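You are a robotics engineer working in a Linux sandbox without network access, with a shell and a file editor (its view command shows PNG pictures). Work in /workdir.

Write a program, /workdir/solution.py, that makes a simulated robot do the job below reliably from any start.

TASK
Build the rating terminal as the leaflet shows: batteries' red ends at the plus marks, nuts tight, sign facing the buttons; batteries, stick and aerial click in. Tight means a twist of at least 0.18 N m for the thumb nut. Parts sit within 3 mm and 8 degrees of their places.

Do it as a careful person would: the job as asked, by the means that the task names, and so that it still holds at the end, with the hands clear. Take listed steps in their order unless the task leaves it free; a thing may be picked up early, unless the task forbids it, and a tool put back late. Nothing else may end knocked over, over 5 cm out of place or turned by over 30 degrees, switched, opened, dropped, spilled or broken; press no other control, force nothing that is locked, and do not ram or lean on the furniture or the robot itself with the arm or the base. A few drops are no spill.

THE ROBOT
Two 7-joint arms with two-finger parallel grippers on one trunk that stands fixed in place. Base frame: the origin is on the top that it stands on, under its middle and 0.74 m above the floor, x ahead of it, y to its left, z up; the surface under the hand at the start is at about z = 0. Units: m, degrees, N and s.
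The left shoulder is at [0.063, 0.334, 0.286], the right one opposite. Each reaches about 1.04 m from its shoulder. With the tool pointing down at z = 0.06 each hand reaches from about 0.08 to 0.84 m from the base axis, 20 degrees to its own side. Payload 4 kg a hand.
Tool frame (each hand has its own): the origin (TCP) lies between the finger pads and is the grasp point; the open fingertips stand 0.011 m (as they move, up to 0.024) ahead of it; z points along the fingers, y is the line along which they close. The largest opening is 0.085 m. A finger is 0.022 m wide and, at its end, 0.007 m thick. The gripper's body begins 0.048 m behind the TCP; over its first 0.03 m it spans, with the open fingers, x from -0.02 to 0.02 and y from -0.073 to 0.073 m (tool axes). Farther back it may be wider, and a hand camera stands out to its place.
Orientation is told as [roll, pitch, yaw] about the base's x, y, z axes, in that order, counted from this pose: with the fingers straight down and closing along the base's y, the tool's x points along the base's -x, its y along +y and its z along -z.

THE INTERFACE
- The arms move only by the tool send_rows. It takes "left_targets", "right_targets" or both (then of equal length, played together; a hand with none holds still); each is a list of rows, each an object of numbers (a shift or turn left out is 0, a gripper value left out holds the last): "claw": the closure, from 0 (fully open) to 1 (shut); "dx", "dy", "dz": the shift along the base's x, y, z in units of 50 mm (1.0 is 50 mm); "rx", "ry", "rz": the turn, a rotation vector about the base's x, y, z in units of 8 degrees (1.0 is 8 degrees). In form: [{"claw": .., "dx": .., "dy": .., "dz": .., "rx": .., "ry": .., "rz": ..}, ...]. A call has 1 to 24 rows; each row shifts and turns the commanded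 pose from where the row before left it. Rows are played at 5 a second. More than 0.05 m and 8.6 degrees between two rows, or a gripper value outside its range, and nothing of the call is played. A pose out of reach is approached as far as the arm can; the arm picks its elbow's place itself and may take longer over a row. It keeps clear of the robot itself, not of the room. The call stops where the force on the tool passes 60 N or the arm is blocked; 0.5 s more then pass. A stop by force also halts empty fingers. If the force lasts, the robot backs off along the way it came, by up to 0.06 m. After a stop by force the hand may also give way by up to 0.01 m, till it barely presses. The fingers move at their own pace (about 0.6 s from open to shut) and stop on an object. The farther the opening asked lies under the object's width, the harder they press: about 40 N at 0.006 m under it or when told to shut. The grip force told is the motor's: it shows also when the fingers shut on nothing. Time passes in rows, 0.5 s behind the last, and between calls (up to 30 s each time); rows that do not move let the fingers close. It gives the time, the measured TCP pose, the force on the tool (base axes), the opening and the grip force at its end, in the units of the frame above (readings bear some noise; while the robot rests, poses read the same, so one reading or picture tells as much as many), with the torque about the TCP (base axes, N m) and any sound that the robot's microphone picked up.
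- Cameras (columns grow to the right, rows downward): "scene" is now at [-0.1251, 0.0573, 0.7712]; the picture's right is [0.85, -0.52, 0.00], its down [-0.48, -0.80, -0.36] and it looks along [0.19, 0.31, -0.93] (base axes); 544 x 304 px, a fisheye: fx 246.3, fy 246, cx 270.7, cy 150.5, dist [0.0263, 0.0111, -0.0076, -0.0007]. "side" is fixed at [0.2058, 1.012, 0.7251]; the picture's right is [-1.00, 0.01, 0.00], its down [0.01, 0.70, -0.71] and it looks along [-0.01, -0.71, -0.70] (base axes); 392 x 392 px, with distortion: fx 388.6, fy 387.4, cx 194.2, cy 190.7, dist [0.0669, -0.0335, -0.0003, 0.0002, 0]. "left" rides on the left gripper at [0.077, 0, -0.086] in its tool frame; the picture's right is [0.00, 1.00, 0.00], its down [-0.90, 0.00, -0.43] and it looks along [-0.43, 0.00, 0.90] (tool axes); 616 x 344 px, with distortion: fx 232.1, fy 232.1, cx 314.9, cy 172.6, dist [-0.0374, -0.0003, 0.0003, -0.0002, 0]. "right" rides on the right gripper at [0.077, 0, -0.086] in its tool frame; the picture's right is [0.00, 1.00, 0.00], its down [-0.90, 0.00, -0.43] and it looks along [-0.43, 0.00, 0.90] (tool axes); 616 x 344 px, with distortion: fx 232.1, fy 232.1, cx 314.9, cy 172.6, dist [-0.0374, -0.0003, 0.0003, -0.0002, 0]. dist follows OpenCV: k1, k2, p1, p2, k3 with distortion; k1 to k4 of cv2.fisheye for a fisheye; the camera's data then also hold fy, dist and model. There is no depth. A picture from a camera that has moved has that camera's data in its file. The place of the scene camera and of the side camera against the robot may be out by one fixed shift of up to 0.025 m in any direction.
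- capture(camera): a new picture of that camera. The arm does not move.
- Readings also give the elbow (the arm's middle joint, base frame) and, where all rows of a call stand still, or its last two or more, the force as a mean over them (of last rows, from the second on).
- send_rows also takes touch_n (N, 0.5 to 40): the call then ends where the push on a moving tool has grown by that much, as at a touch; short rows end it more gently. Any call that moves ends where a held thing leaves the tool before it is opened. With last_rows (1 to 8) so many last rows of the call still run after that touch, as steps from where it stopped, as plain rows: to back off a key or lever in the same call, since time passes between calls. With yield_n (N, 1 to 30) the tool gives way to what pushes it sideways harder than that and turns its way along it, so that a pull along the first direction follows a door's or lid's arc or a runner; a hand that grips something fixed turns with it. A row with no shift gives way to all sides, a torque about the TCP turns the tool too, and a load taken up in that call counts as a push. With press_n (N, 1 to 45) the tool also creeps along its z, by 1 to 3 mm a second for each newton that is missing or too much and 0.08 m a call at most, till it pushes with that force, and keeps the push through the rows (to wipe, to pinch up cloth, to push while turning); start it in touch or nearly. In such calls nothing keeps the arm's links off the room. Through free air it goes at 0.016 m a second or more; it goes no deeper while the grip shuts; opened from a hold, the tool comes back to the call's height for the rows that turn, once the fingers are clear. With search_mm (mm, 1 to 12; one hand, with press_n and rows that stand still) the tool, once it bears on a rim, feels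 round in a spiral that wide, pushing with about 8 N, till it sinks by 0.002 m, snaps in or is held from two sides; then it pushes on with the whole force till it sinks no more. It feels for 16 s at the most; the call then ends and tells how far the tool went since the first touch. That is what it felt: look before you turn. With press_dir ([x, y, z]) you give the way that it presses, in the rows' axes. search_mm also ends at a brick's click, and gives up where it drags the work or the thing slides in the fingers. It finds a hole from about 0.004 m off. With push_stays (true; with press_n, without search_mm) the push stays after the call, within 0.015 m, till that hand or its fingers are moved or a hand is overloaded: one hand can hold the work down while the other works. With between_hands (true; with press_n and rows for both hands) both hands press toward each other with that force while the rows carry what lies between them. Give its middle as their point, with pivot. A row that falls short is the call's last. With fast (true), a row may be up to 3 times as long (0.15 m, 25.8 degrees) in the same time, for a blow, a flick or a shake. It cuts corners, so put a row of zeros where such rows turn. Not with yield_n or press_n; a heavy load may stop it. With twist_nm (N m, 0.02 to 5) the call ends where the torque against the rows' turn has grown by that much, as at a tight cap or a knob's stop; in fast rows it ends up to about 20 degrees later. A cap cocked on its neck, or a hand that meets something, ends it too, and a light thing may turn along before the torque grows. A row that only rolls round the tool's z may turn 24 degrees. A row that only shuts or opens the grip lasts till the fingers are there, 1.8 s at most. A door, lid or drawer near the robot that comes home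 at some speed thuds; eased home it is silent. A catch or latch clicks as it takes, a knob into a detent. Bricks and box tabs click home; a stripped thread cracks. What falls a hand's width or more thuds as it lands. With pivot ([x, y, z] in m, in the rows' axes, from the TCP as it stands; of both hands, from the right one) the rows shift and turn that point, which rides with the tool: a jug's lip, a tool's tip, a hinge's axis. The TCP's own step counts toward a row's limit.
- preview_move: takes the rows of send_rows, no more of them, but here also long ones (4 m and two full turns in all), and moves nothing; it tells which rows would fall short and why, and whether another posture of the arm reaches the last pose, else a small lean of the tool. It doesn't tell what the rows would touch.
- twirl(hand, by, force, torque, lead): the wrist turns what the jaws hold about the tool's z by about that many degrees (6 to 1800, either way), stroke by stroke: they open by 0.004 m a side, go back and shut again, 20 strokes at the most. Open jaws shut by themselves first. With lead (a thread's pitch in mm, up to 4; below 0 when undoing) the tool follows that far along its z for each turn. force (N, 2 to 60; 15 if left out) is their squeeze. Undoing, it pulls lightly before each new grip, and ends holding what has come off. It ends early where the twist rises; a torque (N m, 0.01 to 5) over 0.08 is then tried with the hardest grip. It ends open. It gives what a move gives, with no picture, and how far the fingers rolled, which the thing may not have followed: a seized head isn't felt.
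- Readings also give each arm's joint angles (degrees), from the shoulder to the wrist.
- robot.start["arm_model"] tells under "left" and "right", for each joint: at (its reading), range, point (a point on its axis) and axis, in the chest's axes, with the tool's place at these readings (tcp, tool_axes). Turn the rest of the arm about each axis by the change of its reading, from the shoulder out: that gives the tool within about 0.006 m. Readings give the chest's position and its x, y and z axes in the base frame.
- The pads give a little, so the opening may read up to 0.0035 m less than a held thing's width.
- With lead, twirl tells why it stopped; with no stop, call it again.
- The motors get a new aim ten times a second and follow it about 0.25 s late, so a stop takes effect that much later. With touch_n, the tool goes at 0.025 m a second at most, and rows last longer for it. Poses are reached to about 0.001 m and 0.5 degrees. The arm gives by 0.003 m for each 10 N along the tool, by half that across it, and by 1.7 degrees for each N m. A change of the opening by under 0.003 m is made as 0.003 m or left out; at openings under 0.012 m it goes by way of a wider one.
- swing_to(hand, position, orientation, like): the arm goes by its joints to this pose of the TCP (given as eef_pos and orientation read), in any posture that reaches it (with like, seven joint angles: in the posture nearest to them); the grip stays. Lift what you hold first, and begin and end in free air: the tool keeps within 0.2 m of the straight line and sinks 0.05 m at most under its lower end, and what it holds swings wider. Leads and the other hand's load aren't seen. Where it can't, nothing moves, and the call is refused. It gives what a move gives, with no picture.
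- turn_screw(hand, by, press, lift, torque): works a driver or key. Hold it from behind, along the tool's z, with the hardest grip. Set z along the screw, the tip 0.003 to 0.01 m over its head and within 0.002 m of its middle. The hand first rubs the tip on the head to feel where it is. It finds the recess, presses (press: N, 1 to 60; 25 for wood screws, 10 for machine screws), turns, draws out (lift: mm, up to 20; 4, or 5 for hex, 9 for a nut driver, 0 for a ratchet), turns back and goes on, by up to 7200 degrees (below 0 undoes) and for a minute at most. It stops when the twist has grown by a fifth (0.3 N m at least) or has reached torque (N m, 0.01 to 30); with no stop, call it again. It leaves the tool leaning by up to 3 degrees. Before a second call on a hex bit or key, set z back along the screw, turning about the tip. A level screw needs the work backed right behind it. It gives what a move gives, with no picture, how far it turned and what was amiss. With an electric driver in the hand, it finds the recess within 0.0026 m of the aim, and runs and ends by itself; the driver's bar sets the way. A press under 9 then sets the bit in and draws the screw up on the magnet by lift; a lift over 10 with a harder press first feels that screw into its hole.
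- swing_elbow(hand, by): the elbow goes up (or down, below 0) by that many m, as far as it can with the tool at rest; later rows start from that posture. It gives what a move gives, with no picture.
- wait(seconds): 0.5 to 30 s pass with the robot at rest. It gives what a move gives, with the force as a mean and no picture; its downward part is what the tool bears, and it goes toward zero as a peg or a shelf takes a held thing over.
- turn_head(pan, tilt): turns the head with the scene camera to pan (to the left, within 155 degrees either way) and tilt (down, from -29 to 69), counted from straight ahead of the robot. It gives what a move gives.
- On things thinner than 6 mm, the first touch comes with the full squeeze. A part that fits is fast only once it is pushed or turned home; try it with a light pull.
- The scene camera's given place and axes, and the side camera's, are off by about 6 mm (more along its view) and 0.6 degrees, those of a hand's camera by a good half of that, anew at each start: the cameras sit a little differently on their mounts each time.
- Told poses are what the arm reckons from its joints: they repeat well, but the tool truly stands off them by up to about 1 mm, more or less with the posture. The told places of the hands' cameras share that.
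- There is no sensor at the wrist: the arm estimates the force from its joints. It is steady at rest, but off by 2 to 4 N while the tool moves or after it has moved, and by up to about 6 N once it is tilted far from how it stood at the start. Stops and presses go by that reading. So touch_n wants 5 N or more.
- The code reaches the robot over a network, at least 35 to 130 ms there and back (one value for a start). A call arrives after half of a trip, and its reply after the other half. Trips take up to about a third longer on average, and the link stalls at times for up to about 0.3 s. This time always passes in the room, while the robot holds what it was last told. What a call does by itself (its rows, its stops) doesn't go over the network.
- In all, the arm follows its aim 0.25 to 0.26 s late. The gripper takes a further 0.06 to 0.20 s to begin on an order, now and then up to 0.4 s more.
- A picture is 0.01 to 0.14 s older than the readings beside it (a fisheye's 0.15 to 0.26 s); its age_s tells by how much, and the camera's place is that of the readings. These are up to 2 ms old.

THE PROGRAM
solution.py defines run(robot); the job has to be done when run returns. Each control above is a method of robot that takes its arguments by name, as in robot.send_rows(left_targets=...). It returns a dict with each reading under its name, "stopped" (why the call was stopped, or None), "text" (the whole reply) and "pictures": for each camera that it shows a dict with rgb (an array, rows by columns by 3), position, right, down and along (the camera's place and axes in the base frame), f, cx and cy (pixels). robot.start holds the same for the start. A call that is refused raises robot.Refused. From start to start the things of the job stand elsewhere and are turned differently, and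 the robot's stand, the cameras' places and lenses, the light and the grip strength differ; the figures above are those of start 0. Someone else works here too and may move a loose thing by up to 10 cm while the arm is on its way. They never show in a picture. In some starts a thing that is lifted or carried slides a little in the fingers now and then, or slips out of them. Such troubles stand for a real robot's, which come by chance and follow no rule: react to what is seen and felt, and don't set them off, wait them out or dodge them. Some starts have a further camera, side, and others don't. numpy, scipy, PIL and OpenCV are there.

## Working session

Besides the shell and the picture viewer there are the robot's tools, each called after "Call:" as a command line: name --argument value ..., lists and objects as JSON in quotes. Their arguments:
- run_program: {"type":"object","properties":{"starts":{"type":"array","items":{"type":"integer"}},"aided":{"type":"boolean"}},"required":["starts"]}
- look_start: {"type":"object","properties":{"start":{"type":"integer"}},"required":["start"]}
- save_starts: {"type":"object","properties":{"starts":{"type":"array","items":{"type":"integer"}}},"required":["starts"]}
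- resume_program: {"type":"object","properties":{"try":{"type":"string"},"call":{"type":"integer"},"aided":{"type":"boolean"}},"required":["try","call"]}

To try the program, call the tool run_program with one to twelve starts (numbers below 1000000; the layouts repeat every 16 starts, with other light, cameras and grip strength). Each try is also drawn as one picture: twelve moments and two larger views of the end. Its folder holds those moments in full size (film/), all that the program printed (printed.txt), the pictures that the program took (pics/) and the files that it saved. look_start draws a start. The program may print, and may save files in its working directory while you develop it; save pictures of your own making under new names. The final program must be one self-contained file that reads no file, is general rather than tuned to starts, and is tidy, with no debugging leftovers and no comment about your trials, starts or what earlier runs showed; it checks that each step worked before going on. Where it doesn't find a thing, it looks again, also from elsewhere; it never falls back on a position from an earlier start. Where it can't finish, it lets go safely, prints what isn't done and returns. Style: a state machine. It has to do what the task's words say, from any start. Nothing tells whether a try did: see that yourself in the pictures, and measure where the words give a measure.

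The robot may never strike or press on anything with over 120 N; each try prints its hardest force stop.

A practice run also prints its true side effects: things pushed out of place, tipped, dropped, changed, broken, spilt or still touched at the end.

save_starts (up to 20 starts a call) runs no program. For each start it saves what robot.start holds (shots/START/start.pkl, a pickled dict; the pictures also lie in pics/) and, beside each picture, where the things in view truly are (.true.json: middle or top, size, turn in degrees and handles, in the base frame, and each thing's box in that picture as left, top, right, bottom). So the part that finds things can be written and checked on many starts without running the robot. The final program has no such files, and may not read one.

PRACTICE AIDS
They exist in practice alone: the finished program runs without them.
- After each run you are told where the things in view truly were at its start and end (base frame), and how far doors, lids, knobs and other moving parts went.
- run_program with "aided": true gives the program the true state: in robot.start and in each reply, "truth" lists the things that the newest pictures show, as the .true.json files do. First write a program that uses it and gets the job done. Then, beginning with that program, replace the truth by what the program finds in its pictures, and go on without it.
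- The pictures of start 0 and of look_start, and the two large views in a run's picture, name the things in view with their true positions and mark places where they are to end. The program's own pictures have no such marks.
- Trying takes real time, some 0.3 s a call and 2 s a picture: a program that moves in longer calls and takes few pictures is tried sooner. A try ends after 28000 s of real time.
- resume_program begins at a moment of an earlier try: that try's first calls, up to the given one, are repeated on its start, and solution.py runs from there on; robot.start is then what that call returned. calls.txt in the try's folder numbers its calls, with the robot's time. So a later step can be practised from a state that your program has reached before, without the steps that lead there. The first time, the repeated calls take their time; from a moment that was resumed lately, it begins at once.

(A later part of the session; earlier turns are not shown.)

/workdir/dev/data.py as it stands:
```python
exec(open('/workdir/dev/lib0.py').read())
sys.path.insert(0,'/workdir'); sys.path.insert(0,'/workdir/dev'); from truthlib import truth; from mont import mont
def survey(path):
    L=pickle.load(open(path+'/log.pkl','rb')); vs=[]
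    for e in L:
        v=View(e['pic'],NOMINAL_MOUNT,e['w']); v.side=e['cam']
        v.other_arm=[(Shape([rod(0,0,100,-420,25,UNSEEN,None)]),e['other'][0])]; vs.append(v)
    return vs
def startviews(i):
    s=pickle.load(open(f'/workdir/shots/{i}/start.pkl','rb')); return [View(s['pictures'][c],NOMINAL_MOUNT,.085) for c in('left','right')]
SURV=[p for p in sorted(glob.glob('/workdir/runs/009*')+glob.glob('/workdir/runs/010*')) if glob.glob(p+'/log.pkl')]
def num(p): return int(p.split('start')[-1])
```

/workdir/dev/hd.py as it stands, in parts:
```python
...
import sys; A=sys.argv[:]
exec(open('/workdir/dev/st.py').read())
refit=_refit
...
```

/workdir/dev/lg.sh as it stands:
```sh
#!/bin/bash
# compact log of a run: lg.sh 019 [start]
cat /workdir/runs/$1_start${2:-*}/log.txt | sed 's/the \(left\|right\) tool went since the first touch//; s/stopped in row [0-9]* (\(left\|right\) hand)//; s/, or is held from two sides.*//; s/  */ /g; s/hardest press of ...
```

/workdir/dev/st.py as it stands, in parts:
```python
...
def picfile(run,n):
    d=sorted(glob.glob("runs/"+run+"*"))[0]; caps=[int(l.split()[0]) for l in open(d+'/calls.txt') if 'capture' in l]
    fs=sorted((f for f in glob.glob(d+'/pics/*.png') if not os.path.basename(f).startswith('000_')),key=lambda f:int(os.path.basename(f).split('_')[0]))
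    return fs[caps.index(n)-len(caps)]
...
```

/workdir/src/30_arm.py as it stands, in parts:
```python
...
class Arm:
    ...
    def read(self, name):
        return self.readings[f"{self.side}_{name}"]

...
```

View /tmp/a.png

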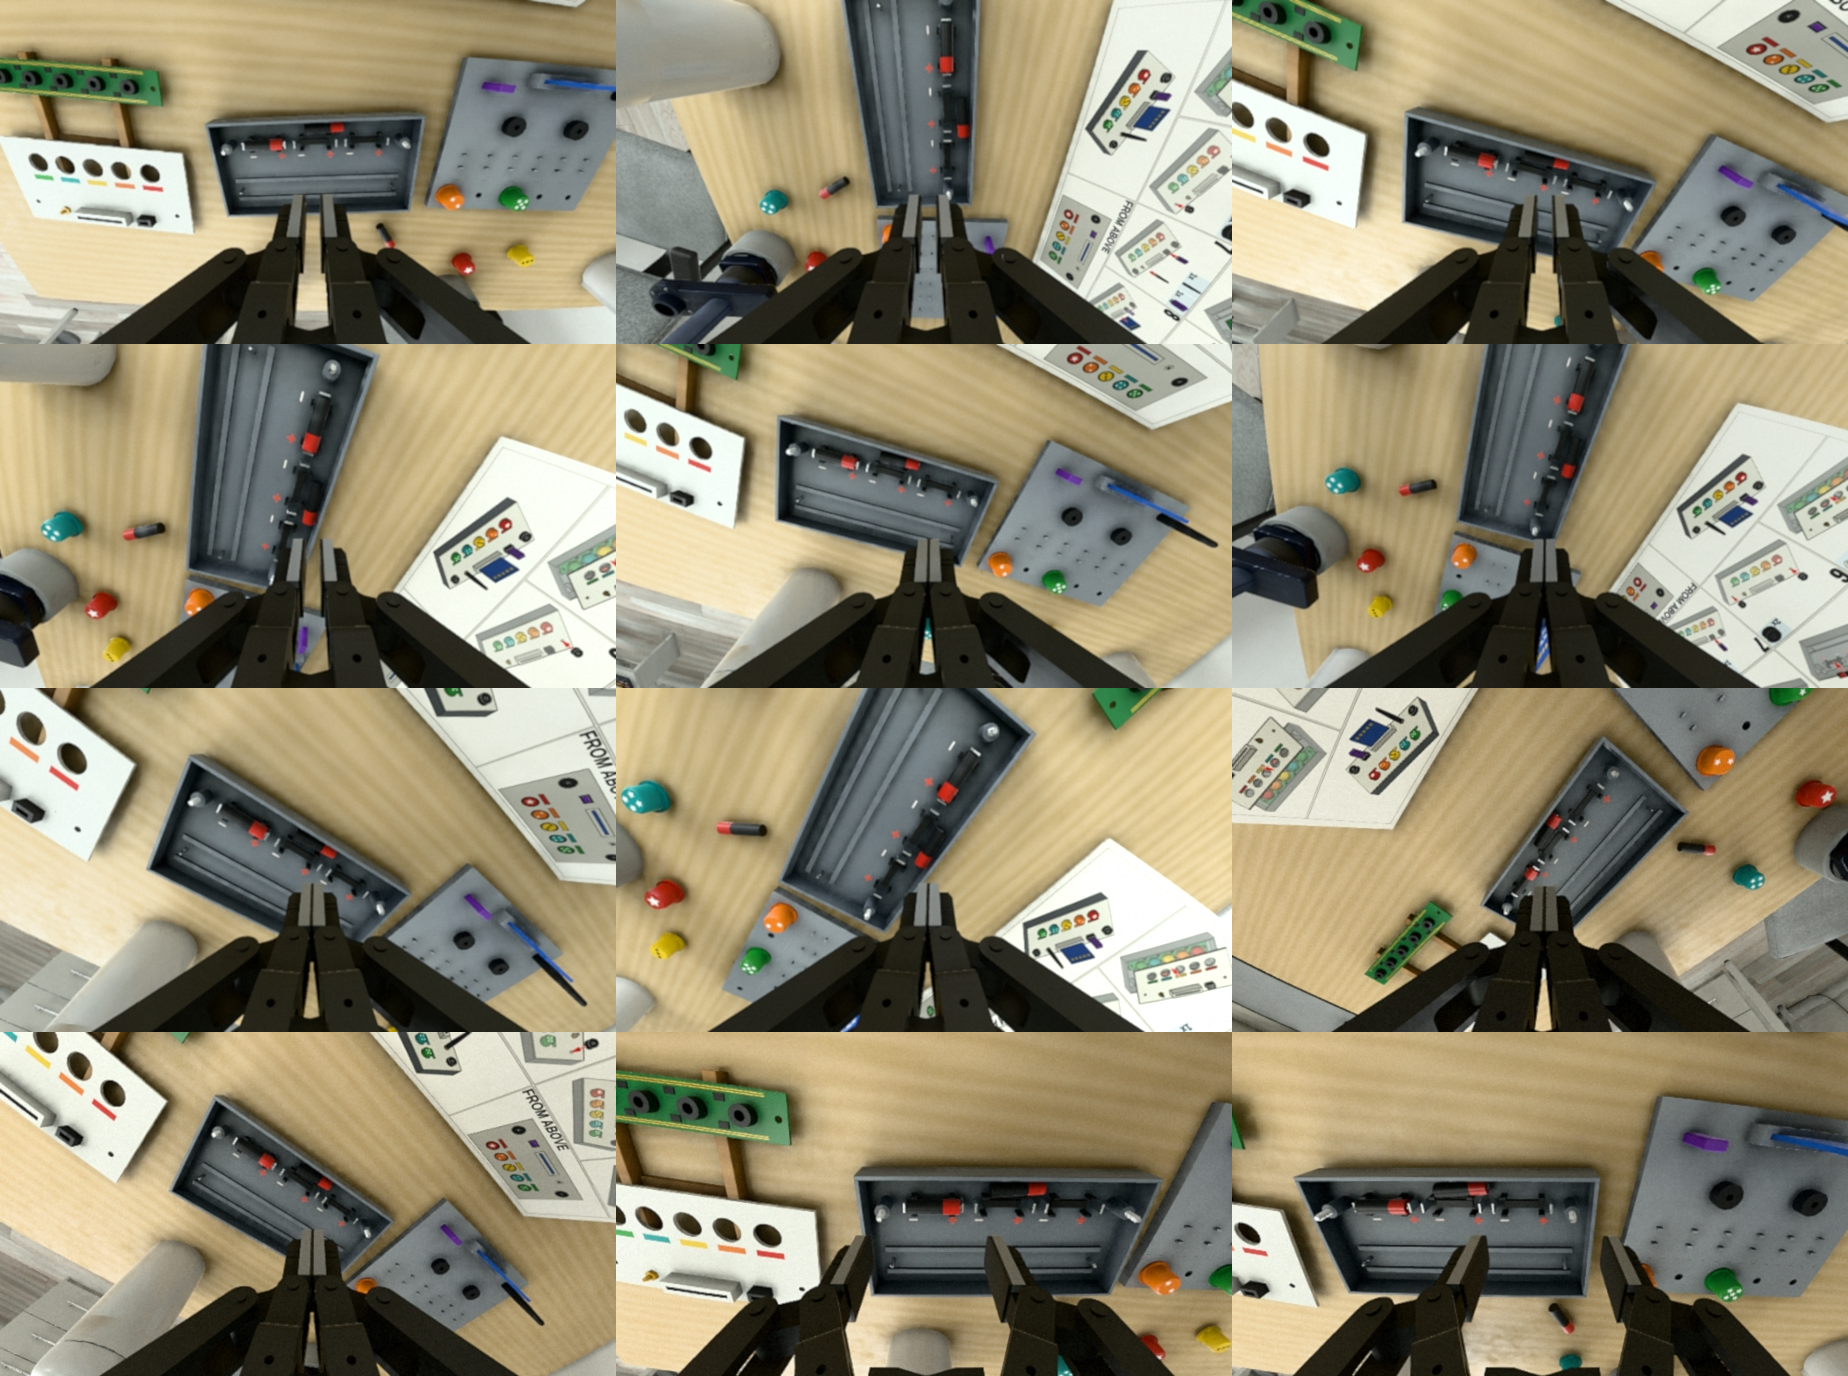

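```bash
cd /workdir; cat src/15_models.py
```

```text
# --------------------------------------------------------------------------- the things (sizes in mm)

WOOD, WHITE, STEEL, BLACK = (200, 170, 120), (225, 228, 228), (205, 205, 205), (36, 37, 40)
HOLE, SLATE, GREY, BRASS = (6, 6, 8), (105, 113, 124), (132, 139, 149), (185, 145, 35)
UNSEEN = (20, 20, 20)  # marks solids that only hide things: their edges are never matched
PAINTS = {"red": (200, 38, 30), "orange": (230, 120, 20), "yellow": (230, 200, 35), "teal": (22, 150, 160),
          "green": (35, 155, 55), "purple": (105, 38, 165), "blue": (25, 78, 180), "black": BLACK}
BUTTON_COLOURS = ("red", "orange", "yellow", "teal", "green")
SIDES = (-1, 1)
BAYS, BAY_Y, MARK_X, MARK_Y = (-67, 0, 67), 36, 20, 16
FLOOR, RAILS, RIM, PLATE_SEAT = 7.2, 11.6, 28.6, 30
STUD_X, STUD_Y, BUTTON_Y, BUTTON_PITCH, BLOCK_Y, SOCKET_X = 113, 36, -34, 42, 46, 67
PLATE_TOP, BOARD_TOP, TRAY_TOP = 3.8, 3, 12


def case_shape(close=False):
    """The case. From close by only the inner edges of its end walls are matched: shadow and sheen blur the outer ones."""
    wall, shaded = (130, 140, 155), (70, 78, 92)
    solids = [box(0, 0, 264, 134, 0, FLOOR, SLATE, None)]
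    solids += [box(0, BUTTON_Y + side * 15, 236, 6, FLOOR, RAILS, (128, 138, 150), "top") for side in SIDES]
    for side in SIDES:
        solids += [patch(side * 131.21, 0, 0.02, 132.4, RIM, wall)] * close
        solids += [box(0, side * 68.1, 270, 3.8, 0, RIM, wall, "all"),
                   box(side * 133.1, 0, 3.8, 132.4, 0, RIM, wall, None if close else "all"),
                   rod(side * STUD_X, STUD_Y, 7, FLOOR, RIM - 0.1, shaded), rod(side * STUD_X, STUD_Y, 7, RIM - 0.1, RIM, wall, "top"),
                   rod(side * STUD_X, STUD_Y, 2.8, RIM, 44, STEEL), rod(side * 110, BUTTON_Y, 2.3, FLOOR, 21, shaded, None)]
    for x in BAYS:
        solids.append(box(x, BAY_Y, 36, 8, FLOOR, 10.5, BLACK))
        for side in SIDES:
            solids += [patch(x + side * MARK_X, MARK_Y, 9.2, 2.6, FLOOR, (235, 170, 160)),
                       box(x + side * 27.3, BAY_Y, 2.3, 10, FLOOR, 20.5, shaded, None),
                       patch(x + side * 27.3, BAY_Y, 2.3, 10, 20.5, STEEL)]
            solids += [box(x + side * 18, BAY_Y + across * 9, 5.7, 2.7, FLOOR, 18, BLACK) for across in SIDES]
    return Shape(solids)


def board_shape():
    solids = [box(0, 0, 236, 42, 0, BOARD_TOP, (35, 130, 60), "all", [(side * 110, 0, 2.95) for side in SIDES])]
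    solids += [rod(k * BUTTON_PITCH, 0, 8.9, BOARD_TOP, 12, (55, 55, 60), "all", 4.1) for k in range(-2, 3)]
    for side in SIDES:
        solids += [box((k - 1.5) * BUTTON_PITCH, side * 11.1, 9, 6, BOARD_TOP, 4, (50, 52, 55), "top") for k in range(4)]
        solids.append(patch(0, side * 17, 200, 3, BOARD_TOP, (175, 165, 70)))
    return Shape(solids)


def plate_shape():
    holes = [(k * BUTTON_PITCH, BUTTON_Y, 14.7) for k in range(-2, 3)] + [(side * STUD_X, STUD_Y, 3.3) for side in SIDES]
    solids = [box(0, 0, 270, 140, 0, PLATE_TOP, WHITE, "all", holes),
              box(0, BLOCK_Y, 82, 18, PLATE_TOP, 19.8, WHITE), patch(0, BLOCK_Y, 70.6, 4.6, 19.8, BLACK),
              box(-SOCKET_X, BLOCK_Y, 21.6, 13.6, PLATE_TOP, 16.2, (50, 50, 50), "all"), patch(-SOCKET_X, BLOCK_Y, 12.7, 5.3, 16.2, HOLE),
              rod(SOCKET_X, BLOCK_Y, 6.1, PLATE_TOP, 7.8, BRASS, "all"), rod(SOCKET_X, BLOCK_Y, 2.55, 7.8, 14.8, BRASS)]
    solids += [patch((k - 2) * BUTTON_PITCH, -10, 29.7, 7.6, PLATE_TOP, PAINTS[name]) for k, name in enumerate(BUTTON_COLOURS)]
    return Shape(solids)


def tray_shape():
    solids = [box(0, 0, 250, 210, 0, TRAY_TOP, GREY, "all"), box(0, 85, 84, 20, TRAY_TOP, 28, GREY)]
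    solids += [rod(50 * k, -80, 4.3, TRAY_TOP, TRAY_TOP + 0.05, HOLE, "top") for k in range(-2, 3)]
    solids += [box(38 * k + 19, y, 5, 3, TRAY_TOP, 16, GREY, None) for k in range(-3, 3) for y in (-34, -15)]
    return Shape(solids)


def button_shape(paint):
    return Shape([rod(0, 0, 3.7, 0, 7, paint, None), rod(0, 0, 17.15, 7, 10, paint, "all"),
                  rod(0, 0, 14, 10, 24, paint, "flanks"), cone(0, 0, 14, 12.1, 24, 30, paint)])


CASE, CLOSE_CASE, BOARD, PLATE, TRAY = case_shape(), case_shape(close=True), board_shape(), plate_shape(), tray_shape()
BATTERY = Shape([rod(0, 0, 7, -24.5, 9, BLACK, "all"), rod(0, 0, 7, 9, 24.5, PAINTS["red"], "all")])
NUT = Shape([rod(0, 0, 12.8, -2.2, 7, BLACK, "all", 3.2), rod(0, 0, 7, -7, -2.2, BLACK, "all", 3.2)])
STICK = Shape([box(0, 0, 12, 4.5, 0, 9, (165, 165, 170)), box(0, 0, 17.4, 8.6, 9, 41.7, PAINTS["purple"], "all")])
AERIAL = Shape([rod(0, 0, 6.3, 0, 28, BLACK, "all"), cone(0, 0, 6.3, 3.9, 28, 79, BLACK)])
SIGN = Shape([box(0, 0, 70, 4, 0, 75, PAINTS["blue"], "all")])
LEAFLET = Shape([box(0, 75 + 6.5 * k, 434, 194 - 13 * k, 22.5 * k, 22.5 * k + 22.5, UNSEEN, None) for k in range(12)])
WALL = Shape([box(0, -500, 3000, 1000, -500, 1500, UNSEEN, None)])
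PLATE_REST = Shape([box(0, 100, 136, 276, -100, 100, UNSEEN, None)])  # in the frame of the board that lies on it
FOOTPRINT = np.concatenate([points for points, _ in box(0, 0, 270, 140, 0, 7, UNSEEN, "top").outline(10 * MM)])
TRUNK = Shape([rod(0, 0, 51, 0, 50, UNSEEN, None), rod(0, 0, 44, 50, 88, UNSEEN, None), box(-21, 0, 158, 56, 86, 109, UNSEEN, None),
               box(-25, 0, 85, 34, 109, 400, UNSEEN, None), box(-90, 0, 140, 150, 400, 850, UNSEEN, None)]
              + [rod(60, side * 330, 48, 0, 340, UNSEEN, None) for side in SIDES])

NOMINAL_MOUNT = frame(Rotation.from_euler("ZXZ", (-90, 25.5, 180), degrees=True).as_matrix(), (0.077, 0, -0.0857))
FULL_OPENING = 0.085
TURNING_HAND = np.array([(*(out * compass(degrees) + z * EZ), 0.023) for out, z in ((0.08, 0.165), (0.068, 0.228))
                         for degrees in range(0, 360, 15)])  # the balls that the camera sweeps through above a nut


def fingertip(width):
    """How far the fingertips stand ahead of the TCP at this opening."""
    return np.sqrt(0.0575 ** 2 - (width / 2 - 0.0057) ** 2) - 0.033


def finger_shape(width, matched=False):
    """The fingers as their own camera sees them: to match with a picture, or to hide what is behind."""
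    y, tip = width / 2 / MM, fingertip(width) / MM
    solids = []
    for side in SIDES:
        if matched:
            solids += [box(0, side * (y + 4.15), 22, 5.1, tip - 37.5, tip - 3.5, (250, 250, 250), "all"),
                       box(0, side * (y + 0.8), 21.8, 1.6, tip - 37.5, tip - 3.5, BLACK, "all"),
                       box(0, side * (y + 0.8), 15, 1.6, tip - 3.5, tip - 0.4, BLACK, None),
                       box(0, side * (y + 10), 15, 6.5, tip - 39.5, tip - 7.5, BLACK, "all")]
        else:
            solids += [box(0, side * (y + 3.6), 22.6, 7.2, tip - 38, tip - 2.5, UNSEEN, None),
                       box(0, side * (y + 7), 16, 14, tip - 40, tip + 0.3, UNSEEN, None)]
        solids += [box(0, side * (y + 18), 28, 32, tip - 62, tip - 42, UNSEEN, None),
                   box(0, side * (37 + y / 2), 40, 64 + y / 4, -95, tip - 56, UNSEEN, None)]
    return Shape(solids + [box(0, 0, 72, 80, -150, -68, UNSEEN, None)])


@functools.lru_cache(maxsize=None)
def hand_balls(width):
    """The gripper, its camera and the wrist as balls (x, y, z, radius) in the tool's frame."""
    y, tip = width / 2 / MM, fingertip(width) / MM
    half = [(x, y + dy, tip, 0) for x in (-11, -5.5, 0, 5.5, 11) for dy in (0, 3.7, 7.4)]
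    half += [(x, y + 3.7, tip - z, 3.7) for x in (-7.5, -2.5, 2.5, 7.5) for z in range(4, 39, 5)]
    half += [(x, y + 7.3 + max(0, z - 14) * 0.3, tip - z, 6) for x in (-3, 3) for z in range(13, 45, 6)]
    half += [(x, y + dy, tip - 50, 9) for x in (-7, 7) for dy in (9, 23)]
    half += [(x, (y + 23) * (1 - t) + (55 + y / 5) * t, (tip - 50) * (1 - t) - 85 * t, 10) for x in (-9, 9) for t in (0.33, 0.67, 1)]
    half += [(x, y / 2 + 12, tip / 2 - 52, 12) for x in (-8, 8)] + [(62, 25, -160, 24), (0, 10, -102, 38)]
    rest = [(80, 0, -97, 22), (55, 0, -118, 16), (-48, 0, -110, 22), (0, 0, -140, 42)] + [(0, 0, -z, 48) for z in (185, 230, 275, 320)]
    half = np.array(half, float)
    return np.concatenate([half, half * (1, -1, 1, 1), np.array(rest, float)]) * MM
```

```bash
cd /workdir; cat src/10_geometry.py; cat dev/sb.sh; dev/sb.sh 038 | cut -c1-200
```

```text
# --------------------------------------------------------------------------- geometry

MM = 0.001
EX, EY, EZ = np.eye(3)
TOOL_DOWN = np.diag([-1.0, 1.0, -1.0])


def unit(v):
    return np.asarray(v, float) / (np.linalg.norm(v, axis=-1, keepdims=True) + 1e-12)


def length(v):
    return float(np.linalg.norm(v))


def lengths(v):
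    return np.sqrt((v * v).sum(-1))


def wrap(degrees):
    return (degrees + 180.0) % 360.0 - 180.0


def frame(rotation=None, origin=(0, 0, 0)):
    T = np.eye(4)
    if rotation is not None:
        T[:3, :3] = rotation
    T[:3, 3] = origin
    return T


def shift(x, y, z):
    return frame(None, (x, y, z))


def turn(axis, degrees):
    return frame(cv2.Rodrigues(unit(axis) * np.radians(degrees))[0])


def level(x, y, z, yaw):
    return shift(x, y, z) @ turn(EZ, yaw)


def axes(x, z, origin=(0, 0, 0)):
    """The frame with this z axis whose x axis is nearest to x."""
    z = unit(z)
    y = unit(np.cross(z, x))
    return frame(np.column_stack([np.cross(y, z), y, z]), origin)


def moved(T, step):
    """T shifted by step along the base's axes."""
    return frame(T[:3, :3], T[:3, 3] + step)


def inverse(T):
    return frame(T[:3, :3].T, -T[:3, :3].T @ T[:3, 3])


def carry(T, points):
    return np.asarray(points, float) @ T[:3, :3].T + T[:3, 3]


def from_twist(v):
    return frame(cv2.Rodrigues(np.array(v[3:6], float))[0], v[:3])


def to_twist(T):
    return np.r_[T[:3, 3], Rotation.from_matrix(T[:3, :3]).as_rotvec()]


def yaw_of(T):
    return float(np.degrees(np.arctan2(T[1, 0], T[0, 0])))


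def angle(a, b):
    return float(np.degrees(np.arccos(np.clip(np.dot(unit(a), unit(b)), -1, 1))))


def apart(A, B):
    """Distance (m) and angle (degrees) between two frames."""
    v = to_twist(inverse(A) @ B)
    return length(v[:3]), float(np.degrees(length(v[3:])))


# --------------------------------------------------------------------------- shapes

class Solid:
    """A box, or with two radii a cone or cylinder along z, given in mm.

    bores (x, y, radius) run through it along z. edges says which of its edges pictures are
    matched with: "all", "upper" (not the lower face's), "top" (the upper face's only), "flanks" or None.
    """

    def __init__(self, lo, hi, colour, edges, bores=(), radii=None):
        self.lo, self.hi = np.array(lo, float) * MM, np.array(hi, float) * MM
        self.colour, self.edges = colour, edges
        self.bores = np.array(bores, float).reshape(-1, 3) * MM
        self.middle, self.half = (self.lo + self.hi) / 2, (self.hi - self.lo) / 2
        self.radii = None if radii is None else np.array(radii, float) * MM
        self.flare = 0 if radii is None else (self.radii[1] - self.radii[0]) / (2 * self.half[2])

    def radius(self, z):
        return self.radii[0] + self.flare * (z - self.lo[2])

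    def outline(self, spacing):
        """Points on its edges, and the edges' directions there."""
        heights = {"all": [self.hi[2], self.lo[2]], "flanks": []}.get(self.edges, [self.hi[2]])
        parts = [ring((x, y, z), r - 3e-5, spacing) for x, y, r in self.bores for z in (self.lo[2], self.hi[2])]
        if self.radii is not None:
            return parts + [ring((*self.middle[:2], z), self.radius(z) + 3e-5, spacing) for z in heights]
        (x0, y0, z0), (x1, y1, z1) = self.lo, self.hi
        corners = [(x0, y0), (x1, y0), (x1, y1), (x0, y1)]
        for a, b in zip(corners, corners[1:] + corners[:1]):
            parts += [segment((*a, z), (*b, z), spacing) for z in heights]
            if self.edges != "top":
                parts.append(segment((*a, z0), (*a, z1), spacing))
        return parts

    def flanks(self, eye, spacing):
        """A round solid's two silhouette lines as seen from eye."""
        to_eye = eye[:2] - self.middle[:2]
        cosine = self.radius(eye[2]) / length(to_eye)
        if abs(cosine) > 0.9:
            return []
        lines = []
        for a in np.arctan2(to_eye[1], to_eye[0]) + np.array([-1, 1]) * np.arccos(cosine):
            foot, head = self.middle[:2] + np.outer(self.radii + 3e-5, (np.cos(a), np.sin(a)))
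            lines.append(segment((*foot, self.lo[2]), (*head, self.hi[2]), spacing))
        return lines

    def trace(self, eye, rays):
        """Distance along each ray to the surface (inf for a miss), and the normal there."""
        near, far = (self.lo - eye) / rays, (self.hi - eye) / rays
        near, far = np.minimum(near, far), np.maximum(near, far)
        if self.radii is not None:
            enter, leave = pierce(eye, rays, self.middle, self.radius(eye[2]), self.flare)
            near[:, :2], far[:, :2] = enter[:, None], leave[:, None]
        face, t, end = near.argmax(1), near.max(1), far.min(1)
        t = np.where((t <= end) & (t > 0), t, np.inf)
        normal = -np.eye(3)[face] * np.sign(rays)
        spot = eye + rays * np.where(np.isfinite(t), t, 0)[:, None]
        if self.radii is not None:
            outward = unit(unit((spot - self.middle) * (1, 1, 0)) - self.flare * EZ)
            normal = np.where((face < 2)[:, None], outward, normal)
        for bore in self.bores:
            inside = np.flatnonzero(np.isfinite(t) & (lengths(spot[:, :2] - bore[:2]) < bore[2]))
            leave = pierce(eye, rays[inside], bore, bore[2], 0)[1]
            t[inside] = np.where(leave < end[inside], leave, np.inf)
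            normal[inside] = unit((bore - eye - rays[inside] * np.minimum(leave, 9)[:, None]) * (1, 1, 0))
        return t, normal

    def corners(self):
        """Points whose convex hull is the solid."""
        if self.radii is None:
            return np.array(list(itertools.product(*zip(self.lo, self.hi))))
        return np.concatenate([ring((*self.middle[:2], z), r, r * 0.4)[0]
                               for z, r in zip((self.lo[2], self.hi[2]), self.radii)])

    def skin(self, spacing):
        """Points all over its surface."""
        x, y, z = (np.linspace(a, b, 1 + int(np.ceil((b - a) / spacing - 0.05))) for a, b in zip(self.lo, self.hi))
        grid = np.stack(np.meshgrid(x, y, z), -1).reshape(-1, 3)
        points = grid[(np.abs(grid - self.middle) > self.half - 1e-6).any(1)]
        if self.radii is None:
            return points
        faces = points[lengths(points[:, :2] - self.middle[:2]) < self.radius(points[:, 2]) - 1e-4]
        return np.concatenate([faces] + [ring((*self.middle[:2], h), self.radius(h), spacing)[0] for h in z])

    def facets(self, area):
        """For each face: evenly spread points, one for about each `area`, and their normals times their areas."""
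        def spread(size):
            k = np.arange(max(5, round(size / area)))[:, None]
            return (k + 0.5) / len(k), (0.618 * k + 0.3) % 1, np.full(k.shape, size / len(k))

        for side, (a, b, c) in itertools.product((-1, 1), ((EX, EY, EZ), (EY, EZ, EX), (EZ, EX, EY))):
            if self.radii is None:
                u, v, size = spread(4 * (a @ self.half) * (b @ self.half))
                yield self.middle + ((2 * u - 1) * a + (2 * v - 1) * b + side * c) * self.half, side * c * size
            elif c is EZ:
                radius = self.radii[(side + 1) // 2]
                u, v, size = spread(np.pi * radius ** 2)
                yield self.middle + side * c * self.half + radius * np.sqrt(u) * compass(360 * v), side * c * size
            elif c is EX:
                u, v, size = spread(2 * np.pi * self.radii.mean() * self.half[2])
                outward, z = side * compass(180 * v), (2 * u - 1) * self.half[2]
                yield self.middle + z * EZ + self.radius(self.middle[2] + z) * outward, (outward - self.flare * EZ) * size


def compass(degrees):
    return np.cos(np.radians(degrees)) * EX + np.sin(np.radians(degrees)) * EY


BEARINGS = np.array([np.sqrt(1 - z * z) * compass(137.5 * k) + z * EZ for k, z in enumerate(np.linspace(-1, 1, 150))])


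def ring(centre, radius, spacing):
    a = np.linspace(0, 2 * np.pi, max(8, int(2 * np.pi * radius / spacing + 0.37)), endpoint=False)
    return centre + radius * np.c_[np.cos(a), np.sin(a), 0 * a], np.c_[-np.sin(a), np.cos(a), 0 * a]


def segment(a, b, spacing):
    a, b = np.array(a, float), np.array(b, float)
    n = int(length(b - a) / spacing + 0.37)
    return a + np.outer((np.arange(n) + 0.5) / max(n, 1), b - a), np.tile(unit(b - a), (n, 1))


def pierce(eye, rays, centre, radius, flare):
    """Where rays enter and leave an endless upright cone that has this radius at the eye's height."""
    o, growth = eye[:2] - centre[:2], flare * rays[:, 2]
    a = (rays[:, :2] ** 2).sum(1) - growth ** 2 + 1e-18
    b = rays[:, :2] @ o - growth * radius
    disc = b * b - a * (o @ o - radius * radius)
    root = np.sqrt(np.maximum(disc, 0))
    enter = np.where((a < 0) & (growth < 0), -np.inf, (-b - root) / a)
    leave = np.where((a < 0) & (growth > 0), np.inf, (-b + root) / a)
    return np.where(disc > 0, enter, np.inf), np.where(disc > 0, leave, -np.inf)


def box(x, y, size_x, size_y, z0, z1, colour, edges="upper", bores=()):
    return Solid((x - size_x / 2, y - size_y / 2, z0), (x + size_x / 2, y + size_y / 2, z1), colour, edges, bores)


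def cone(x, y, r0, r1, z0, z1, colour, edges="upper", bore=0):
    r = max(r0, r1)
    return Solid((x - r, y - r, z0), (x + r, y + r, z1), colour, edges, [(x, y, bore)] if bore else (), (r0, r1))


def rod(x, y, radius, z0, z1, colour, edges="upper", bore=0):
    return cone(x, y, radius, radius, z0, z1, colour, edges, bore)


def patch(x, y, size_x, size_y, z, colour):
    return box(x, y, size_x, size_y, z, z + 0.05, colour, "top")


class Shape:
    """A rigid body made of solids."""

    def __init__(self, solids):
        self.solids = solids
        self.lo, self.hi = np.min([s.lo for s in solids], 0), np.max([s.hi for s in solids], 0)
        self.middle, self.reach = (self.lo + self.hi) / 2, length(self.hi - self.lo) / 2
        self.middles, self.halves = np.array([s.middle for s in solids]), np.array([s.half for s in solids])
        self.round = np.array([s.radii is not None for s in solids])
        self.corners = np.concatenate([s.corners() for s in solids])
        self.outlines = {}

    def outline(self, eye, spacing):
        if spacing not in self.outlines:
            self.outlines[spacing] = [p for s in self.solids if s.edges for p in s.outline(spacing)]
        parts = self.outlines[spacing] + [p for s in self.solids if s.radii is not None and s.edges not in ("top", None)
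                                          for p in s.flanks(eye, spacing)]
        return np.concatenate([p[0] for p in parts]), np.concatenate([p[1] for p in parts])

    def tinted(self):
        """For each of its paints, the brightest last: points on the painted surface, their normals times their areas,
        and which of them show from each of the BEARINGS."""
        area, found = (length(self.hi - self.lo) / 9) ** 2, []
        for name, paint in reversed(PAINTS.items()):
            facets = [facet for s in self.solids if s.colour == paint for facet in s.facets(area)]
            if facets:
                points, areas = (np.concatenate(column) for column in zip(*facets))
                shows = np.array([self.shows(points + 0.3 * MM * unit(areas), 0.2 * bearing) for bearing in BEARINGS])
                bare = shows.any(0)
                found.append((name, points[bare], areas[bare], shows[:, bare]))
        return found

    def shows(self, points, eye):
        return np.all([s.trace(eye, unit(points - eye) + 1e-12)[0] > lengths(points - eye) for s in self.solids], 0)

    def gap(self, points):
        """Signed distance of each point from the nearest solid."""
        offset = np.abs(points[:, None] - self.middles)
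        q = offset - self.halves
        q[:, self.round, 0] = lengths(offset[:, self.round, :2]) - self.halves[self.round, 0]
        q[:, self.round, 1] = -1.0
        return (lengths(np.maximum(q, 0)) + np.minimum(q.max(2), 0)).min(1)

    def balls(self, spacing):
        """Its surface as balls (x, y, z, radius) of no size."""
        points = np.concatenate([s.skin(spacing) for s in self.solids if s.half[2] > 0.1 * MM])
        return np.c_[points, np.zeros(len(points))]


def clearance(poses, balls, bodies, enough):
    """How far balls (x, y, z, radius), taken to each of the poses, stay off the table and the bodies."""
    points = np.concatenate([carry(T, balls[:, :3]) for T in poses])
    radii = np.tile(balls[:, 3], len(poses))
    least = min(enough, (points[:, 2] - radii).min())
    lo, hi = (points - radii[:, None]).min(0), (points + radii[:, None]).max(0)
    for shape, T in bodies:
        centre = carry(T, shape.middle)
        if length(centre - np.clip(centre, lo, hi)) > shape.reach + least:
            continue
        local = carry(inverse(T), points)
        near = np.flatnonzero(lengths(local - np.clip(local, shape.lo, shape.hi)) - radii < max(least, 1e-9))
        if len(near):
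            least = min(least, (shape.gap(local[near]) - radii[near]).min())
    return float(least)


def unseen(bodies):
    return [index for index, (shape, _) in enumerate(bodies) if shape.solids[0].colour == UNSEEN]


def aimed_at(eye, rays, centre, radius):
    """Indices of the unit rays that pass through a ball."""
    to_centre = centre - eye
    far = to_centre @ to_centre - radius * radius
    return np.arange(len(rays)) if far <= 0 else np.flatnonzero(rays @ to_centre > np.sqrt(far))


def cast(bodies, eye, rays):
    """Distance, shaded colour and body index (-1: the table) that unit rays from eye meet."""
    depth = np.where(rays[:, 2] < -1e-6, eye[2] / np.maximum(-rays[:, 2], 1e-6), 9.0)
    colour, owner = np.tile(np.array(WOOD, float), (len(rays), 1)), np.full(len(rays), -1)
    for index, (shape, T) in enumerate(bodies):
        near = aimed_at(eye, rays, carry(T, shape.middle), shape.reach)
        if not len(near):
            continue
        local_eye, local = (eye - T[:3, 3]) @ T[:3, :3], rays[near] @ T[:3, :3] + 1e-12
        for solid in shape.solids:
            some = aimed_at(local_eye, local, solid.middle, length(solid.half))
            if not len(some):
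                continue
            t, normal = solid.trace(local_eye, local[some])
            first = t < depth[near[some]]
            hit = near[some[first]]
            depth[hit], owner[hit] = t[first], index
            colour[hit] = np.outer(0.62 + 0.38 * (normal[first] @ T[2, :3]), solid.colour)
    return depth, colour, owner
#!/bin/bash
# setbacks of a run: sb.sh NNN
cd /workdir; for d in $(ls -dv runs/$1_start*); do echo "== $d"; grep -n -E "SETB|drag |CYCLE FAIL" $d/log.txt | cut -c1-${W:-130} | awk '{k=$0; sub(/^[0-9]+:/,"",k); k=substr(k,1,45); if(!(k in c)){o[++n]=k; f[k]=$0}; c[k]++} END{for(i=1;i<=n;i++)print c[o[i]]"x "f[o[i]]}'; done
== runs/038_start56
== runs/038_start57
1x 267:     drag right [ -0.15 -10.36] 11.3 room -0.006 0.017
== runs/038_start58
1x 285:     drag right [59.06 11.67] -25.6 room -0.002 0.015
1x 357:  !! SETBACK stopped in row 8 (right hand): the held thing left the tool; the commanded pose is now the measured one
5x 370:  !! SETBACK the sign is not in the hand
== runs/038_start59
== runs/038_start60
1x 19:  !! SETBACK the case was not found
12x 206:  !! SETBACK the left arm has no way there
2x 272:  !! SETBACK the right arm has no way there
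1x 294:  !! SETBACK the teal button is not in the hand
== runs/038_start61
3x 285:  !! SETBACK the right arm has no way there
== runs/038_start62
== runs/038_start63
1x 76:  !! SETBACK stopped in row 5 (right hand): the held thing left the tool; the commanded pose is now the measured one
2x 81:  !! SETBACK no grasp takes the battery further
11x 110:  !! SETBACK the right arm has no way there
1x 241:  !! SETBACK the right arm fell short
```

```bash
cd /workdir; W=170 dev/lg.sh 038 58 | grep -v "swing\|fit#\|twirl" | sed -n '/approach sign/,$p' | head -120; echo ------; W=170 dev/lg.sh 038 61 | grep -v "swing\|fit#\|twirl" | grep -B6 -A3 "SETB" | head -70; echo -----;  W=170 dev/lg.sh 038 60 | grep -v "swing\|fit#\|twirl" | head -30
```

```text
[636 t=1198.3] approach sign 
 #639 1201.0 r 24  z 164.1 F [-1.2, 1.3, 0.8] w 0.0404 0.1 right hand out of reach, approached as far as the arm can: row 2 (row 2: the arm would meet the other arm; shor
[648 t=1214.1] pick [321.71 -26.94 50.28] tip1 
 move right seat cost 0.3 tilt 1,0 open 16,16 [ 0.66 70.57 -6.96 0. ]
 #654 1221.3 r 1  z 88.5 F [-0.7, -0.9, 0.8] w 0.004 37.7
 #662 1228.6 r 24  z 148.1 F [-1.2, 1.0, -0.9] w 0.0 29.8 : the held thing left the tool
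 !! SETBACK : the held thing left the tool
[662 t=1228.6] recover 
 #663 1230.2 r wait seconds: 1 z 148.1 F [-1.2, 0.7, -0.4] w 0.0 30.1
[665 t=1232.6] seek sign 
[671 t=1239.3] approach sign 
 cpu 6
[687 t=1264.5] pick [221.09 107.3 26.48] tip114 
 move left STAGE [ 423.52 -158.75 2. ] cost 7.3 tilt 24,0 open 82,82 [ 0.62 55.49 78.01 0. ]
 #695 1283.1 l 1  z 38.4 F [-1.9, 0.4, -0.3] w 0.0 33.6 : the held thing left the tool
 !! SETBACK the sign is not in the hand
[696 t=1283.1] recover 
 #697 1284.8 r wait seconds: 1 z 329.5 F [-0.4, -0.7, -0.1] w 0.008 0.1
[699 t=1287.4] seek sign 
[709 t=1297.9] approach sign 
 cpu 5
[722 t=1314.6] pick [248.04 111.27 26.38] tip91 
 move left STAGE [147.52 393.25 35. ] cost 11.9 tilt 23,45 open 85,85 [ 0.29 41.68 -2.97 32.6 ]
 #728 1325.4 l 1  z 54.8 F [-2.8, -3.5, 7.1] w 0.0 33.7 : the held thing left the tool
 !! SETBACK the sign is not in the hand
[729 t=1325.4] recover 
 #731 1328.0 r wait seconds: 1 z 329.5 F [-0.2, -0.5, 0.7] w 0.008 0.0
[733 t=1330.7] seek sign 
 cpu 4
[741 t=1339.8] approach sign 
 cpu 8
[754 t=1358.6] pick [278.03 95.43 25.67] tip91 
 move left STAGE [130.5 424. 35. ] cost 10.9 tilt 25,45 open 85,85 [ 0.35 52.67 3.13 16.08]
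 #760 1370.6 l 1  z 47.2 F [-2.7, 0.4, 1.3] w 0.0044 2.2 : the held thing left the tool
 !! SETBACK the sign is not in the hand
[761 t=1370.6] recover 
 #762 1372.3 r wait seconds: 1 z 329.5 F [-0.2, -0.4, 0.7] w 0.008 0.1
[764 t=1374.7] seek sign 
 cpu 6
[804 t=1424.5] approach sign 
 cpu 18
[841 t=1488.6] pick [289.1 78.23 13.96] tip89 
 move left STAGE [190.5 112. 35. ] cost 18.2 tilt 47,45 open 85,85 [ 0.48 71.56 -9.83 15. ]
 #847 1499.7 l 1  z 40.3 F [0.4, -3.6, 15.4] w 0.0 31.9
 !! SETBACK the sign is not in the hand
[848 t=1499.7] recover 
 #851 1503.0 r wait seconds: 1 z 330.6 F [1.5, 0.4, 0.1] w 0.0853 0.1
[853 t=1505.8] seek sign 
[862 t=1518.2] approach sign 
 cpu 16
[898 t=1576.6] pick [304.18 77.33 14.04] tip87 
 move left STAGE [174.75 367.52 35. ] cost 13.9 tilt 46,45 open 85,85 [ 0.35 54.16 -0.4 1.78]
 #904 1589.3 l 1  z 39.9 F [3.7, -3.0, 19.0] w 0.0 31.9
 !! SETBACK the sign is not in the hand
[905 t=1589.3] recover 
 #908 1592.6 r wait seconds: 1 z 332.5 F [0.0, -0.2, -0.9] w 0.0853 0.1
[910 t=1595.5] seek sign 
[921 t=1611.2] approach sign 
 cpu 17
[959 t=1673.9] pick [277.17 83.77 13.93] tip91 
 move left STAGE [147.52 393.25 35. ] cost 17.6 tilt 45,45 open 85,85 [ 0.29 42.77 -1.94 31.84]
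 #965 1684.3 l 1  z 31.4 F [0.0, -1.2, -1.8] w 0.0748 41.6
[973 t=1697.0] set_down 
 #976 1702.2 l 24 touch_n: 6 z 47.5 F [-2.3, -0.3, 1.7] w 0.0748 42.3 : TOUCH
 #977 1703.2 l 2 press_n: 5 z 47.5 F [-2.3, 0.0, 4.5] w 0.0748 41.7
[979 t=1705.4] approach sign 
[992 t=1718.8] pick [179.7 411.05 35. ] tip90 
 move left seat cost 16.0 tilt 45,45 open 16,16 [ 0.29 52.05 172.8 35.08]
 #998 1727.0 l 1  z 68.5 F [-3.0, -0.8, 2.1] w 0.004 38.1
 #1007 1737.2 l 4 touch_n: 9 z 126.1 F [-0.1, -0.7, -1.1] w 0.004 37.6
 #1010 1739.2 l 2 touch_n: 9 z 120.7 F [-0.5, -0.3, -0.3] w 0.004 37.6
[1010 t=1739.2] insert short 17.2
 #1011 1741.0 l 14 touch_n: 6 z 116.1 F [-0.2, -0.3, -0.2] w 0.004 38.0 : TOUCH
 #1012 1742.2 l 3 press_n: 7 z 116.1 F [-0.1, -0.8, 6.2] w 0.004 37.8
 #1013 1747.3 l 3 press_n: 10, search_mm: 3.5 z 103.3 F [-0.5, -1.3, -2.6] w 0.004 37.6 : [-0.001, -0.0054, -0.0129] : it sank and bears again
[1013 t=1747.3] release short -0.2
[1016 t=1749.5] inspect 
 cpu 6
[1030 t=1770.1] seek sign 
[1036 t=1779.6] approach sign 
 cpu 6
[1043 t=1787.9] pick [237.99 279.15 72.57] tip1 
 move left seat cost 9.9 tilt 30,30 open 16,16 [ 0.28 46.62 19.31 28.44]
 #1049 1800.1 l 1  z 113.8 F [-0.2, -3.0, -1.6] w 0.004 37.5
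 #1058 1810.6 l 5 touch_n: 9 z 137.6 F [-2.2, -1.2, 1.6] w 0.004 38.2
 #1061 1812.7 l 2 touch_n: 9 z 131.9 F [-3.3, -1.1, -0.1] w 0.004 37.8
[1061 t=1812.7] insert short 17.7
 #1062 1814.3 l 14 touch_n: 6 z 127.6 F [-3.5, -2.1, 0.6] w 0.004 37.8 : TOUCH
 #1063 1815.5 l 3 press_n: 7 z 127.6 F [-3.9, -2.5, 6.9] w 0.004 37.7
 #1064 1818.8 l 3 press_n: 10, search_mm: 3.5 z 114.0 F [-4.3, -1.3, 2.1] w 0.004 38.3 : [0.0001, 0.0016, -0.0135] : it sank and bears again
[1064 t=1818.8] release short -0.2
[1067 t=1821.0] inspect 
 cpu 7
[1079 t=1839.1] seek sign 
 cpu 5
[1085 t=1848.6] approach sign 
 cpu 6
[1094 t=1864.1] pick [240.01 282.09 78.26] tip14 
 move left seat cost 12.6 tilt 31,45 open 16,16 [ 0.32 58.2 10.38 28.53]
 #1100 1874.5 l 1  z 119.3 F [-1.7, -1.2, -1.5] w 0.004 37.6
 #1111 1888.0 l 4 touch_n: 9 z 134.1 F [-3.5, -1.5, 1.0] w 0.004 38.5
 #1114 1889.9 l 2 touch_n: 9 z 128.2 F [-3.2, -1.0, 2.2] w 0.004 37.7
[1114 t=1889.9] insert short 17.1
 #1115 1891.7 l 14 touch_n: 6 z 123.5 F [-3.5, -2.1, 2.1] w 0.004 37.9 : TOUCH
 #1116 1892.9 l 3 press_n: 7 z 123.4 F [-3.4, -2.2, 7.9] w 0.004 37.9
 #1117 1899.3 l 3 press_n: 10, search_mm: 3.5 z 109.7 F [-4.3, -1.2, 2.5] w 0.004 37.5 : [0.0014, -0.0011, -0.0138] : it sank and bears again
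[1117 t=1899.3] release short -1.4
[1120 t=1901.7] inspect 
[1132 t=1917.5] seek sign 
[1138 t=1924.7] approach sign 
 cpu 13
[1177 t=1991.4] pick [241.47 284.81 71.99] tip1 
 move right STAGE [241.71 286.24 35.8 ] cost 8.7 tilt 1,0 open 16,16 [ 0.66 70.58 -6.81 0. ]
 #1189 2018.5 r 1  z 110.1 F [-0.6, -0.6, 0.8] w 0.004 38.0
 #1198 2029.0 r 4 touch_n: 9 z 134.6 F [-0.5, -0.1, -0.1] w 0.004 37.9
 #1201 2031.0 r 2 touch_n: 9 z 128.8 F [-0.7, 0.1, 1.1] w 0.004 37.9
[1201 t=2031.0] insert short 16.6
 #1202 2034.4 r 14 touch_n: 6 z 110.3 F [-0.6, 0.1, 3.4] w 0.004 37.8
[1202 t=2034.4] release short -1.9
[1205 t=2036.7] inspect 
------
[499 t=848.2] set_down 
 #502 855.4 l 24 touch_n: 6 z 30.3 F [-0.6, 1.6, 0.5] w 0.0241 41.4 : TOUCH
 #503 856.5 l 2 press_n: 5 z 30.3 F [-1.4, 1.8, 5.4] w 0.0241 41.4
[505 t=859.2] approach thumb nut 
 #515 preview(1) (row 7: the arm would meet the other arm; short by 0.006 m and 0.0 degrees; no clear postu [83.0, 56.3, 7.3, 67.2, 46.5, 57.6, -105.0]
 noway right 13 ways [0.39 0.27 0.13] 181 -> [0.39 0.35 0.08] 181 [ 0.61 60.08 -109.11 53.58 0.69 67.99 -99.95 49.01] [ 83. 56. 7. 67. 46. 58. -105.]
 !! SETBACK the right arm has no way there
[518 t=872.9] recover 
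[521 t=883.0] approach thumb nut 
 noway right 13 ways [0.39 0.27 0.13] 180 -> [0.39 0.35 0.08] 181 [ 0.62 60.22 -108.63 53.15 0.69 67.99 -99.95 49.01] [ 80. 56. 1. 67. 52. 60. -108.]
 !! SETBACK the right arm has no way there
[530 t=891.7] recover 
[533 t=901.7] approach thumb nut 
 #541 preview(11) (row 6: the arm would meet the other arm; short by 0.035 m and 0.0 degrees; no clear postu [80.2, 56.0, 1.4, 67.8, 52.3, 59.2, -108.5]
 noway right 13 ways [0.39 0.27 0.13] 180 -> [0.39 0.35 0.08] 181 [ 0.61 60. -109.11 53.41 0.69 67.99 -99.95 49.01] [ 80. 56. 1. 68. 52. 59. -108.]
 !! SETBACK the right arm has no way there
[542 t=909.1] recover 
[545 t=919.2] approach thumb nut 
 cpu 5
-----
[0 t=0.0] rise 
[2 t=2.4] survey 
 #23 30.7 r 2  z 297.8 F [0.1, -0.4, -1.3] w 0.0852 0.0 the right upper arm leant on something, up to 21 N
 #24 31.5 r 1  z 301.7 F [0.9, -1.0, -1.3] w 0.0852 0.1 the right upper arm leant on something, up to 22 N
 !! SETBACK the case was not found
 cpu 9
[47 t=55.1] recover 
[47 t=55.1] survey 
 cpu 7
[84 t=101.8] calibrate 
 left [0.33 2.89 4.47] [-0.19 -0.22 0.18] [ 0. 0. -0.47]
 right [ 0.55 -0.94 1.11] [-0.03 -0.25 0.24] [0.08 1.2 0.12]
 cpu 23
[126 t=168.6] find_parts 
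 tray [295.21 74.88 13.97] tip0
 case [255.69 341.41 22. ] tip0
 battery [254.42 -89.04 13.7 ] tip73
 battery [440.3 -22.72 6.7 ] tip90
 battery [424.73 102.76 6.75] tip90
 switch board [264.23 622.93 16.83] tip0
 red button [215.02 24.85 20.01] tip0
 orange button [205.79 216.25 14.81] tip27
 yellow button [122.32 -41.4 14.89] tip0
 teal button [135.16 185.91 15.65] tip101
 green button [35.21 78.23 15.19] tip1
 face plate [ 96.52 598.41 22.15] tip0
 thumb nut [307.02 -22.98 20.74] tip20
 thumb nut [323.07 94.65 18.4 ] tip0
 memory stick [370.01 164.98 24.4 ] tip0
 aerial [369.85 -14.58 51.29] tip0
```

```bash
cd /workdir; sed -n 1,22p runs/038_start60/log.txt | cut -c1-220; sed -n 18,30p runs/038_start60/calls.txt | cut -c1-200; cat runs/038_start60/printed.txt | tail -5 | cut -c1-300; cat > /tmp/t.py <<'E'
exec(open('/workdir/dev/st.py').read())
caps=[int(l.split()[0]) for l in open('runs/038_start58/calls.txt') if 'capture' in l and 1013<int(l.split()[0])]
print(caps)
sel=[n for n in caps if 1013<n<=1036 or 1064<n<1080 or n>1202]
ims=[cv2.putText(cv2.imread(picfile('038_start58',n)),str(n),(5,25),0,0.8,(0,0,255),2) for n in sel]
while len(ims)%3: ims.append(ims[0]*0)
cv2.imwrite('/tmp/a.png',np.vstack([np.hstack(ims[k:k+3]) for k in range(0,len(ims),3)][:6]))
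E
python /tmp/t.py
```

```text
[0 t=0.0] rise   
[2 t=2.4] survey   
   #6 swing r [  58.   13.   73.   94.  -12.   82. -163.] [-0. -0. -1.  0.  1. -0. -1.] [ 0.   0.  -0.4]
   #7 swing r [  63.   19.   86.   94.  -19.   85. -155.] [ 0. -0.  0.  0. -0. -0.  0.] [ 0.2 -0.1  0.1]
   #11 swing r [ 78.  19.  22.  87.   3.  69. -58.] [-0.  0. -0. -0.  0.  0. -0.] [ 0.1 -0.3 -0.3]
   #12 swing r [ 68.  19.   9.  86.   8.  69. -63.] [-0.  0. -1. -0.  0.  0. -0.] [-0.1 -0.2  0.6]
   #19 swing r [ 44.  -0.  -1. 110.  10.  63. -49.] [17. -1. 17.  0.  0.  0.  0.] [-0.1  0.2  0.3]
   #20 swing r [ 27.   0. -18. 109.  10.  63. -49.] [34. -1. 34.  1.  1. -0. -1.] [ 0.2 -0.   0.3]
   #21 swing r [ 10.   1. -35. 109.  10.  63. -49.] [51. -2. 51.  1.  0. -0. -0.] [ 0.2 -0.   0.3]
   #23 30.7 r 2 {} z 297.8 F [0.1, -0.4, -1.3] w 0.0852 0.0 the right upper arm leant on something, up to 21 N
   #24 31.5 r 1 {} z 301.7 F [0.9, -1.0, -1.3] w 0.0852 0.1 the right upper arm leant on something, up to 22 N
   #26 swing r [ 43.  -7.   7. 115.   9.  62. -39.] [ 4. -0.  3.  0.  1.  0. -1.] [ 0.3 -0.1  0.5]
   #27 swing r [ 25.  -6.  -8. 115.   6.  62. -36.] [ 1. -0.  1.  0.  0. -0. -0.] [ 0.3 -0.1  0.4]
   #28 swing r [ 12.  -6. -20. 114.   5.  61. -33.] [ 3.  0.  3.  0.  1.  0. -1.] [0.3 0.  0.4]
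   #38 swing l [-21.  -9.   8. 117.  -5.  61.  31.] [-3.  0. -2. -0. -0.  0.  1.] [0.2 0.4 0. ]
   #39 swing l [ -3. -10.  23. 117.  -2.  61.  27.] [-1.  0. -1. -0. -0.  0.  0.] [0.2 0.4 0.1]
   #43 swing l [ 24. -10.   1. 118.   6.  61. -26.] [-1.  0. -1. -0. -0.  0.  0.] [-0.2 -0.1 -0. ]
   #44 swing l [ 42. -11.  15. 119.   9.  62. -31.] [-1.  0. -0. -0. -0.  0.  0.] [-0.3  0.   0.1]
  !! SETBACK the case was not found
     cpu 9
[47 t=55.1] recover   
[47 t=55.1] survey   
18 22.5 s capture
19 24.4 s swing_to
20 26.7 s swing_to
21 29.6 s swing_to
22 29.7 s preview_move
23 30.7 s send_rows
24 31.5 s send_rows
25 31.6 s capture
26 33.0 s swing_to
27 34.6 s swing_to
28 36.0 s swing_to
29 36.1 s preview_move
30 37.6 s send_rows
Not done: teal button, green button, face plate, thumb nut, thumb nut, memory stick, aerial, sign (the teal button is not in the hand).
fitted 7 time 650.3
[1016, 1021, 1024, 1027, 1030, 1033, 1036, 1040, 1043, 1050, 1053, 1056, 1059, 1067, 1070, 1073, 1076, 1079, 1082, 1085, 1089, 1094, 1101, 1104, 1109, 1112, 1120, 1123, 1126, 1129, 1132, 1135, 1138, 1142, 1147, 1160, 1163, 1171, 1177, 1190, 1193, 1196, 1199, 1205, 1208, 1211, 1214, 1217]
```

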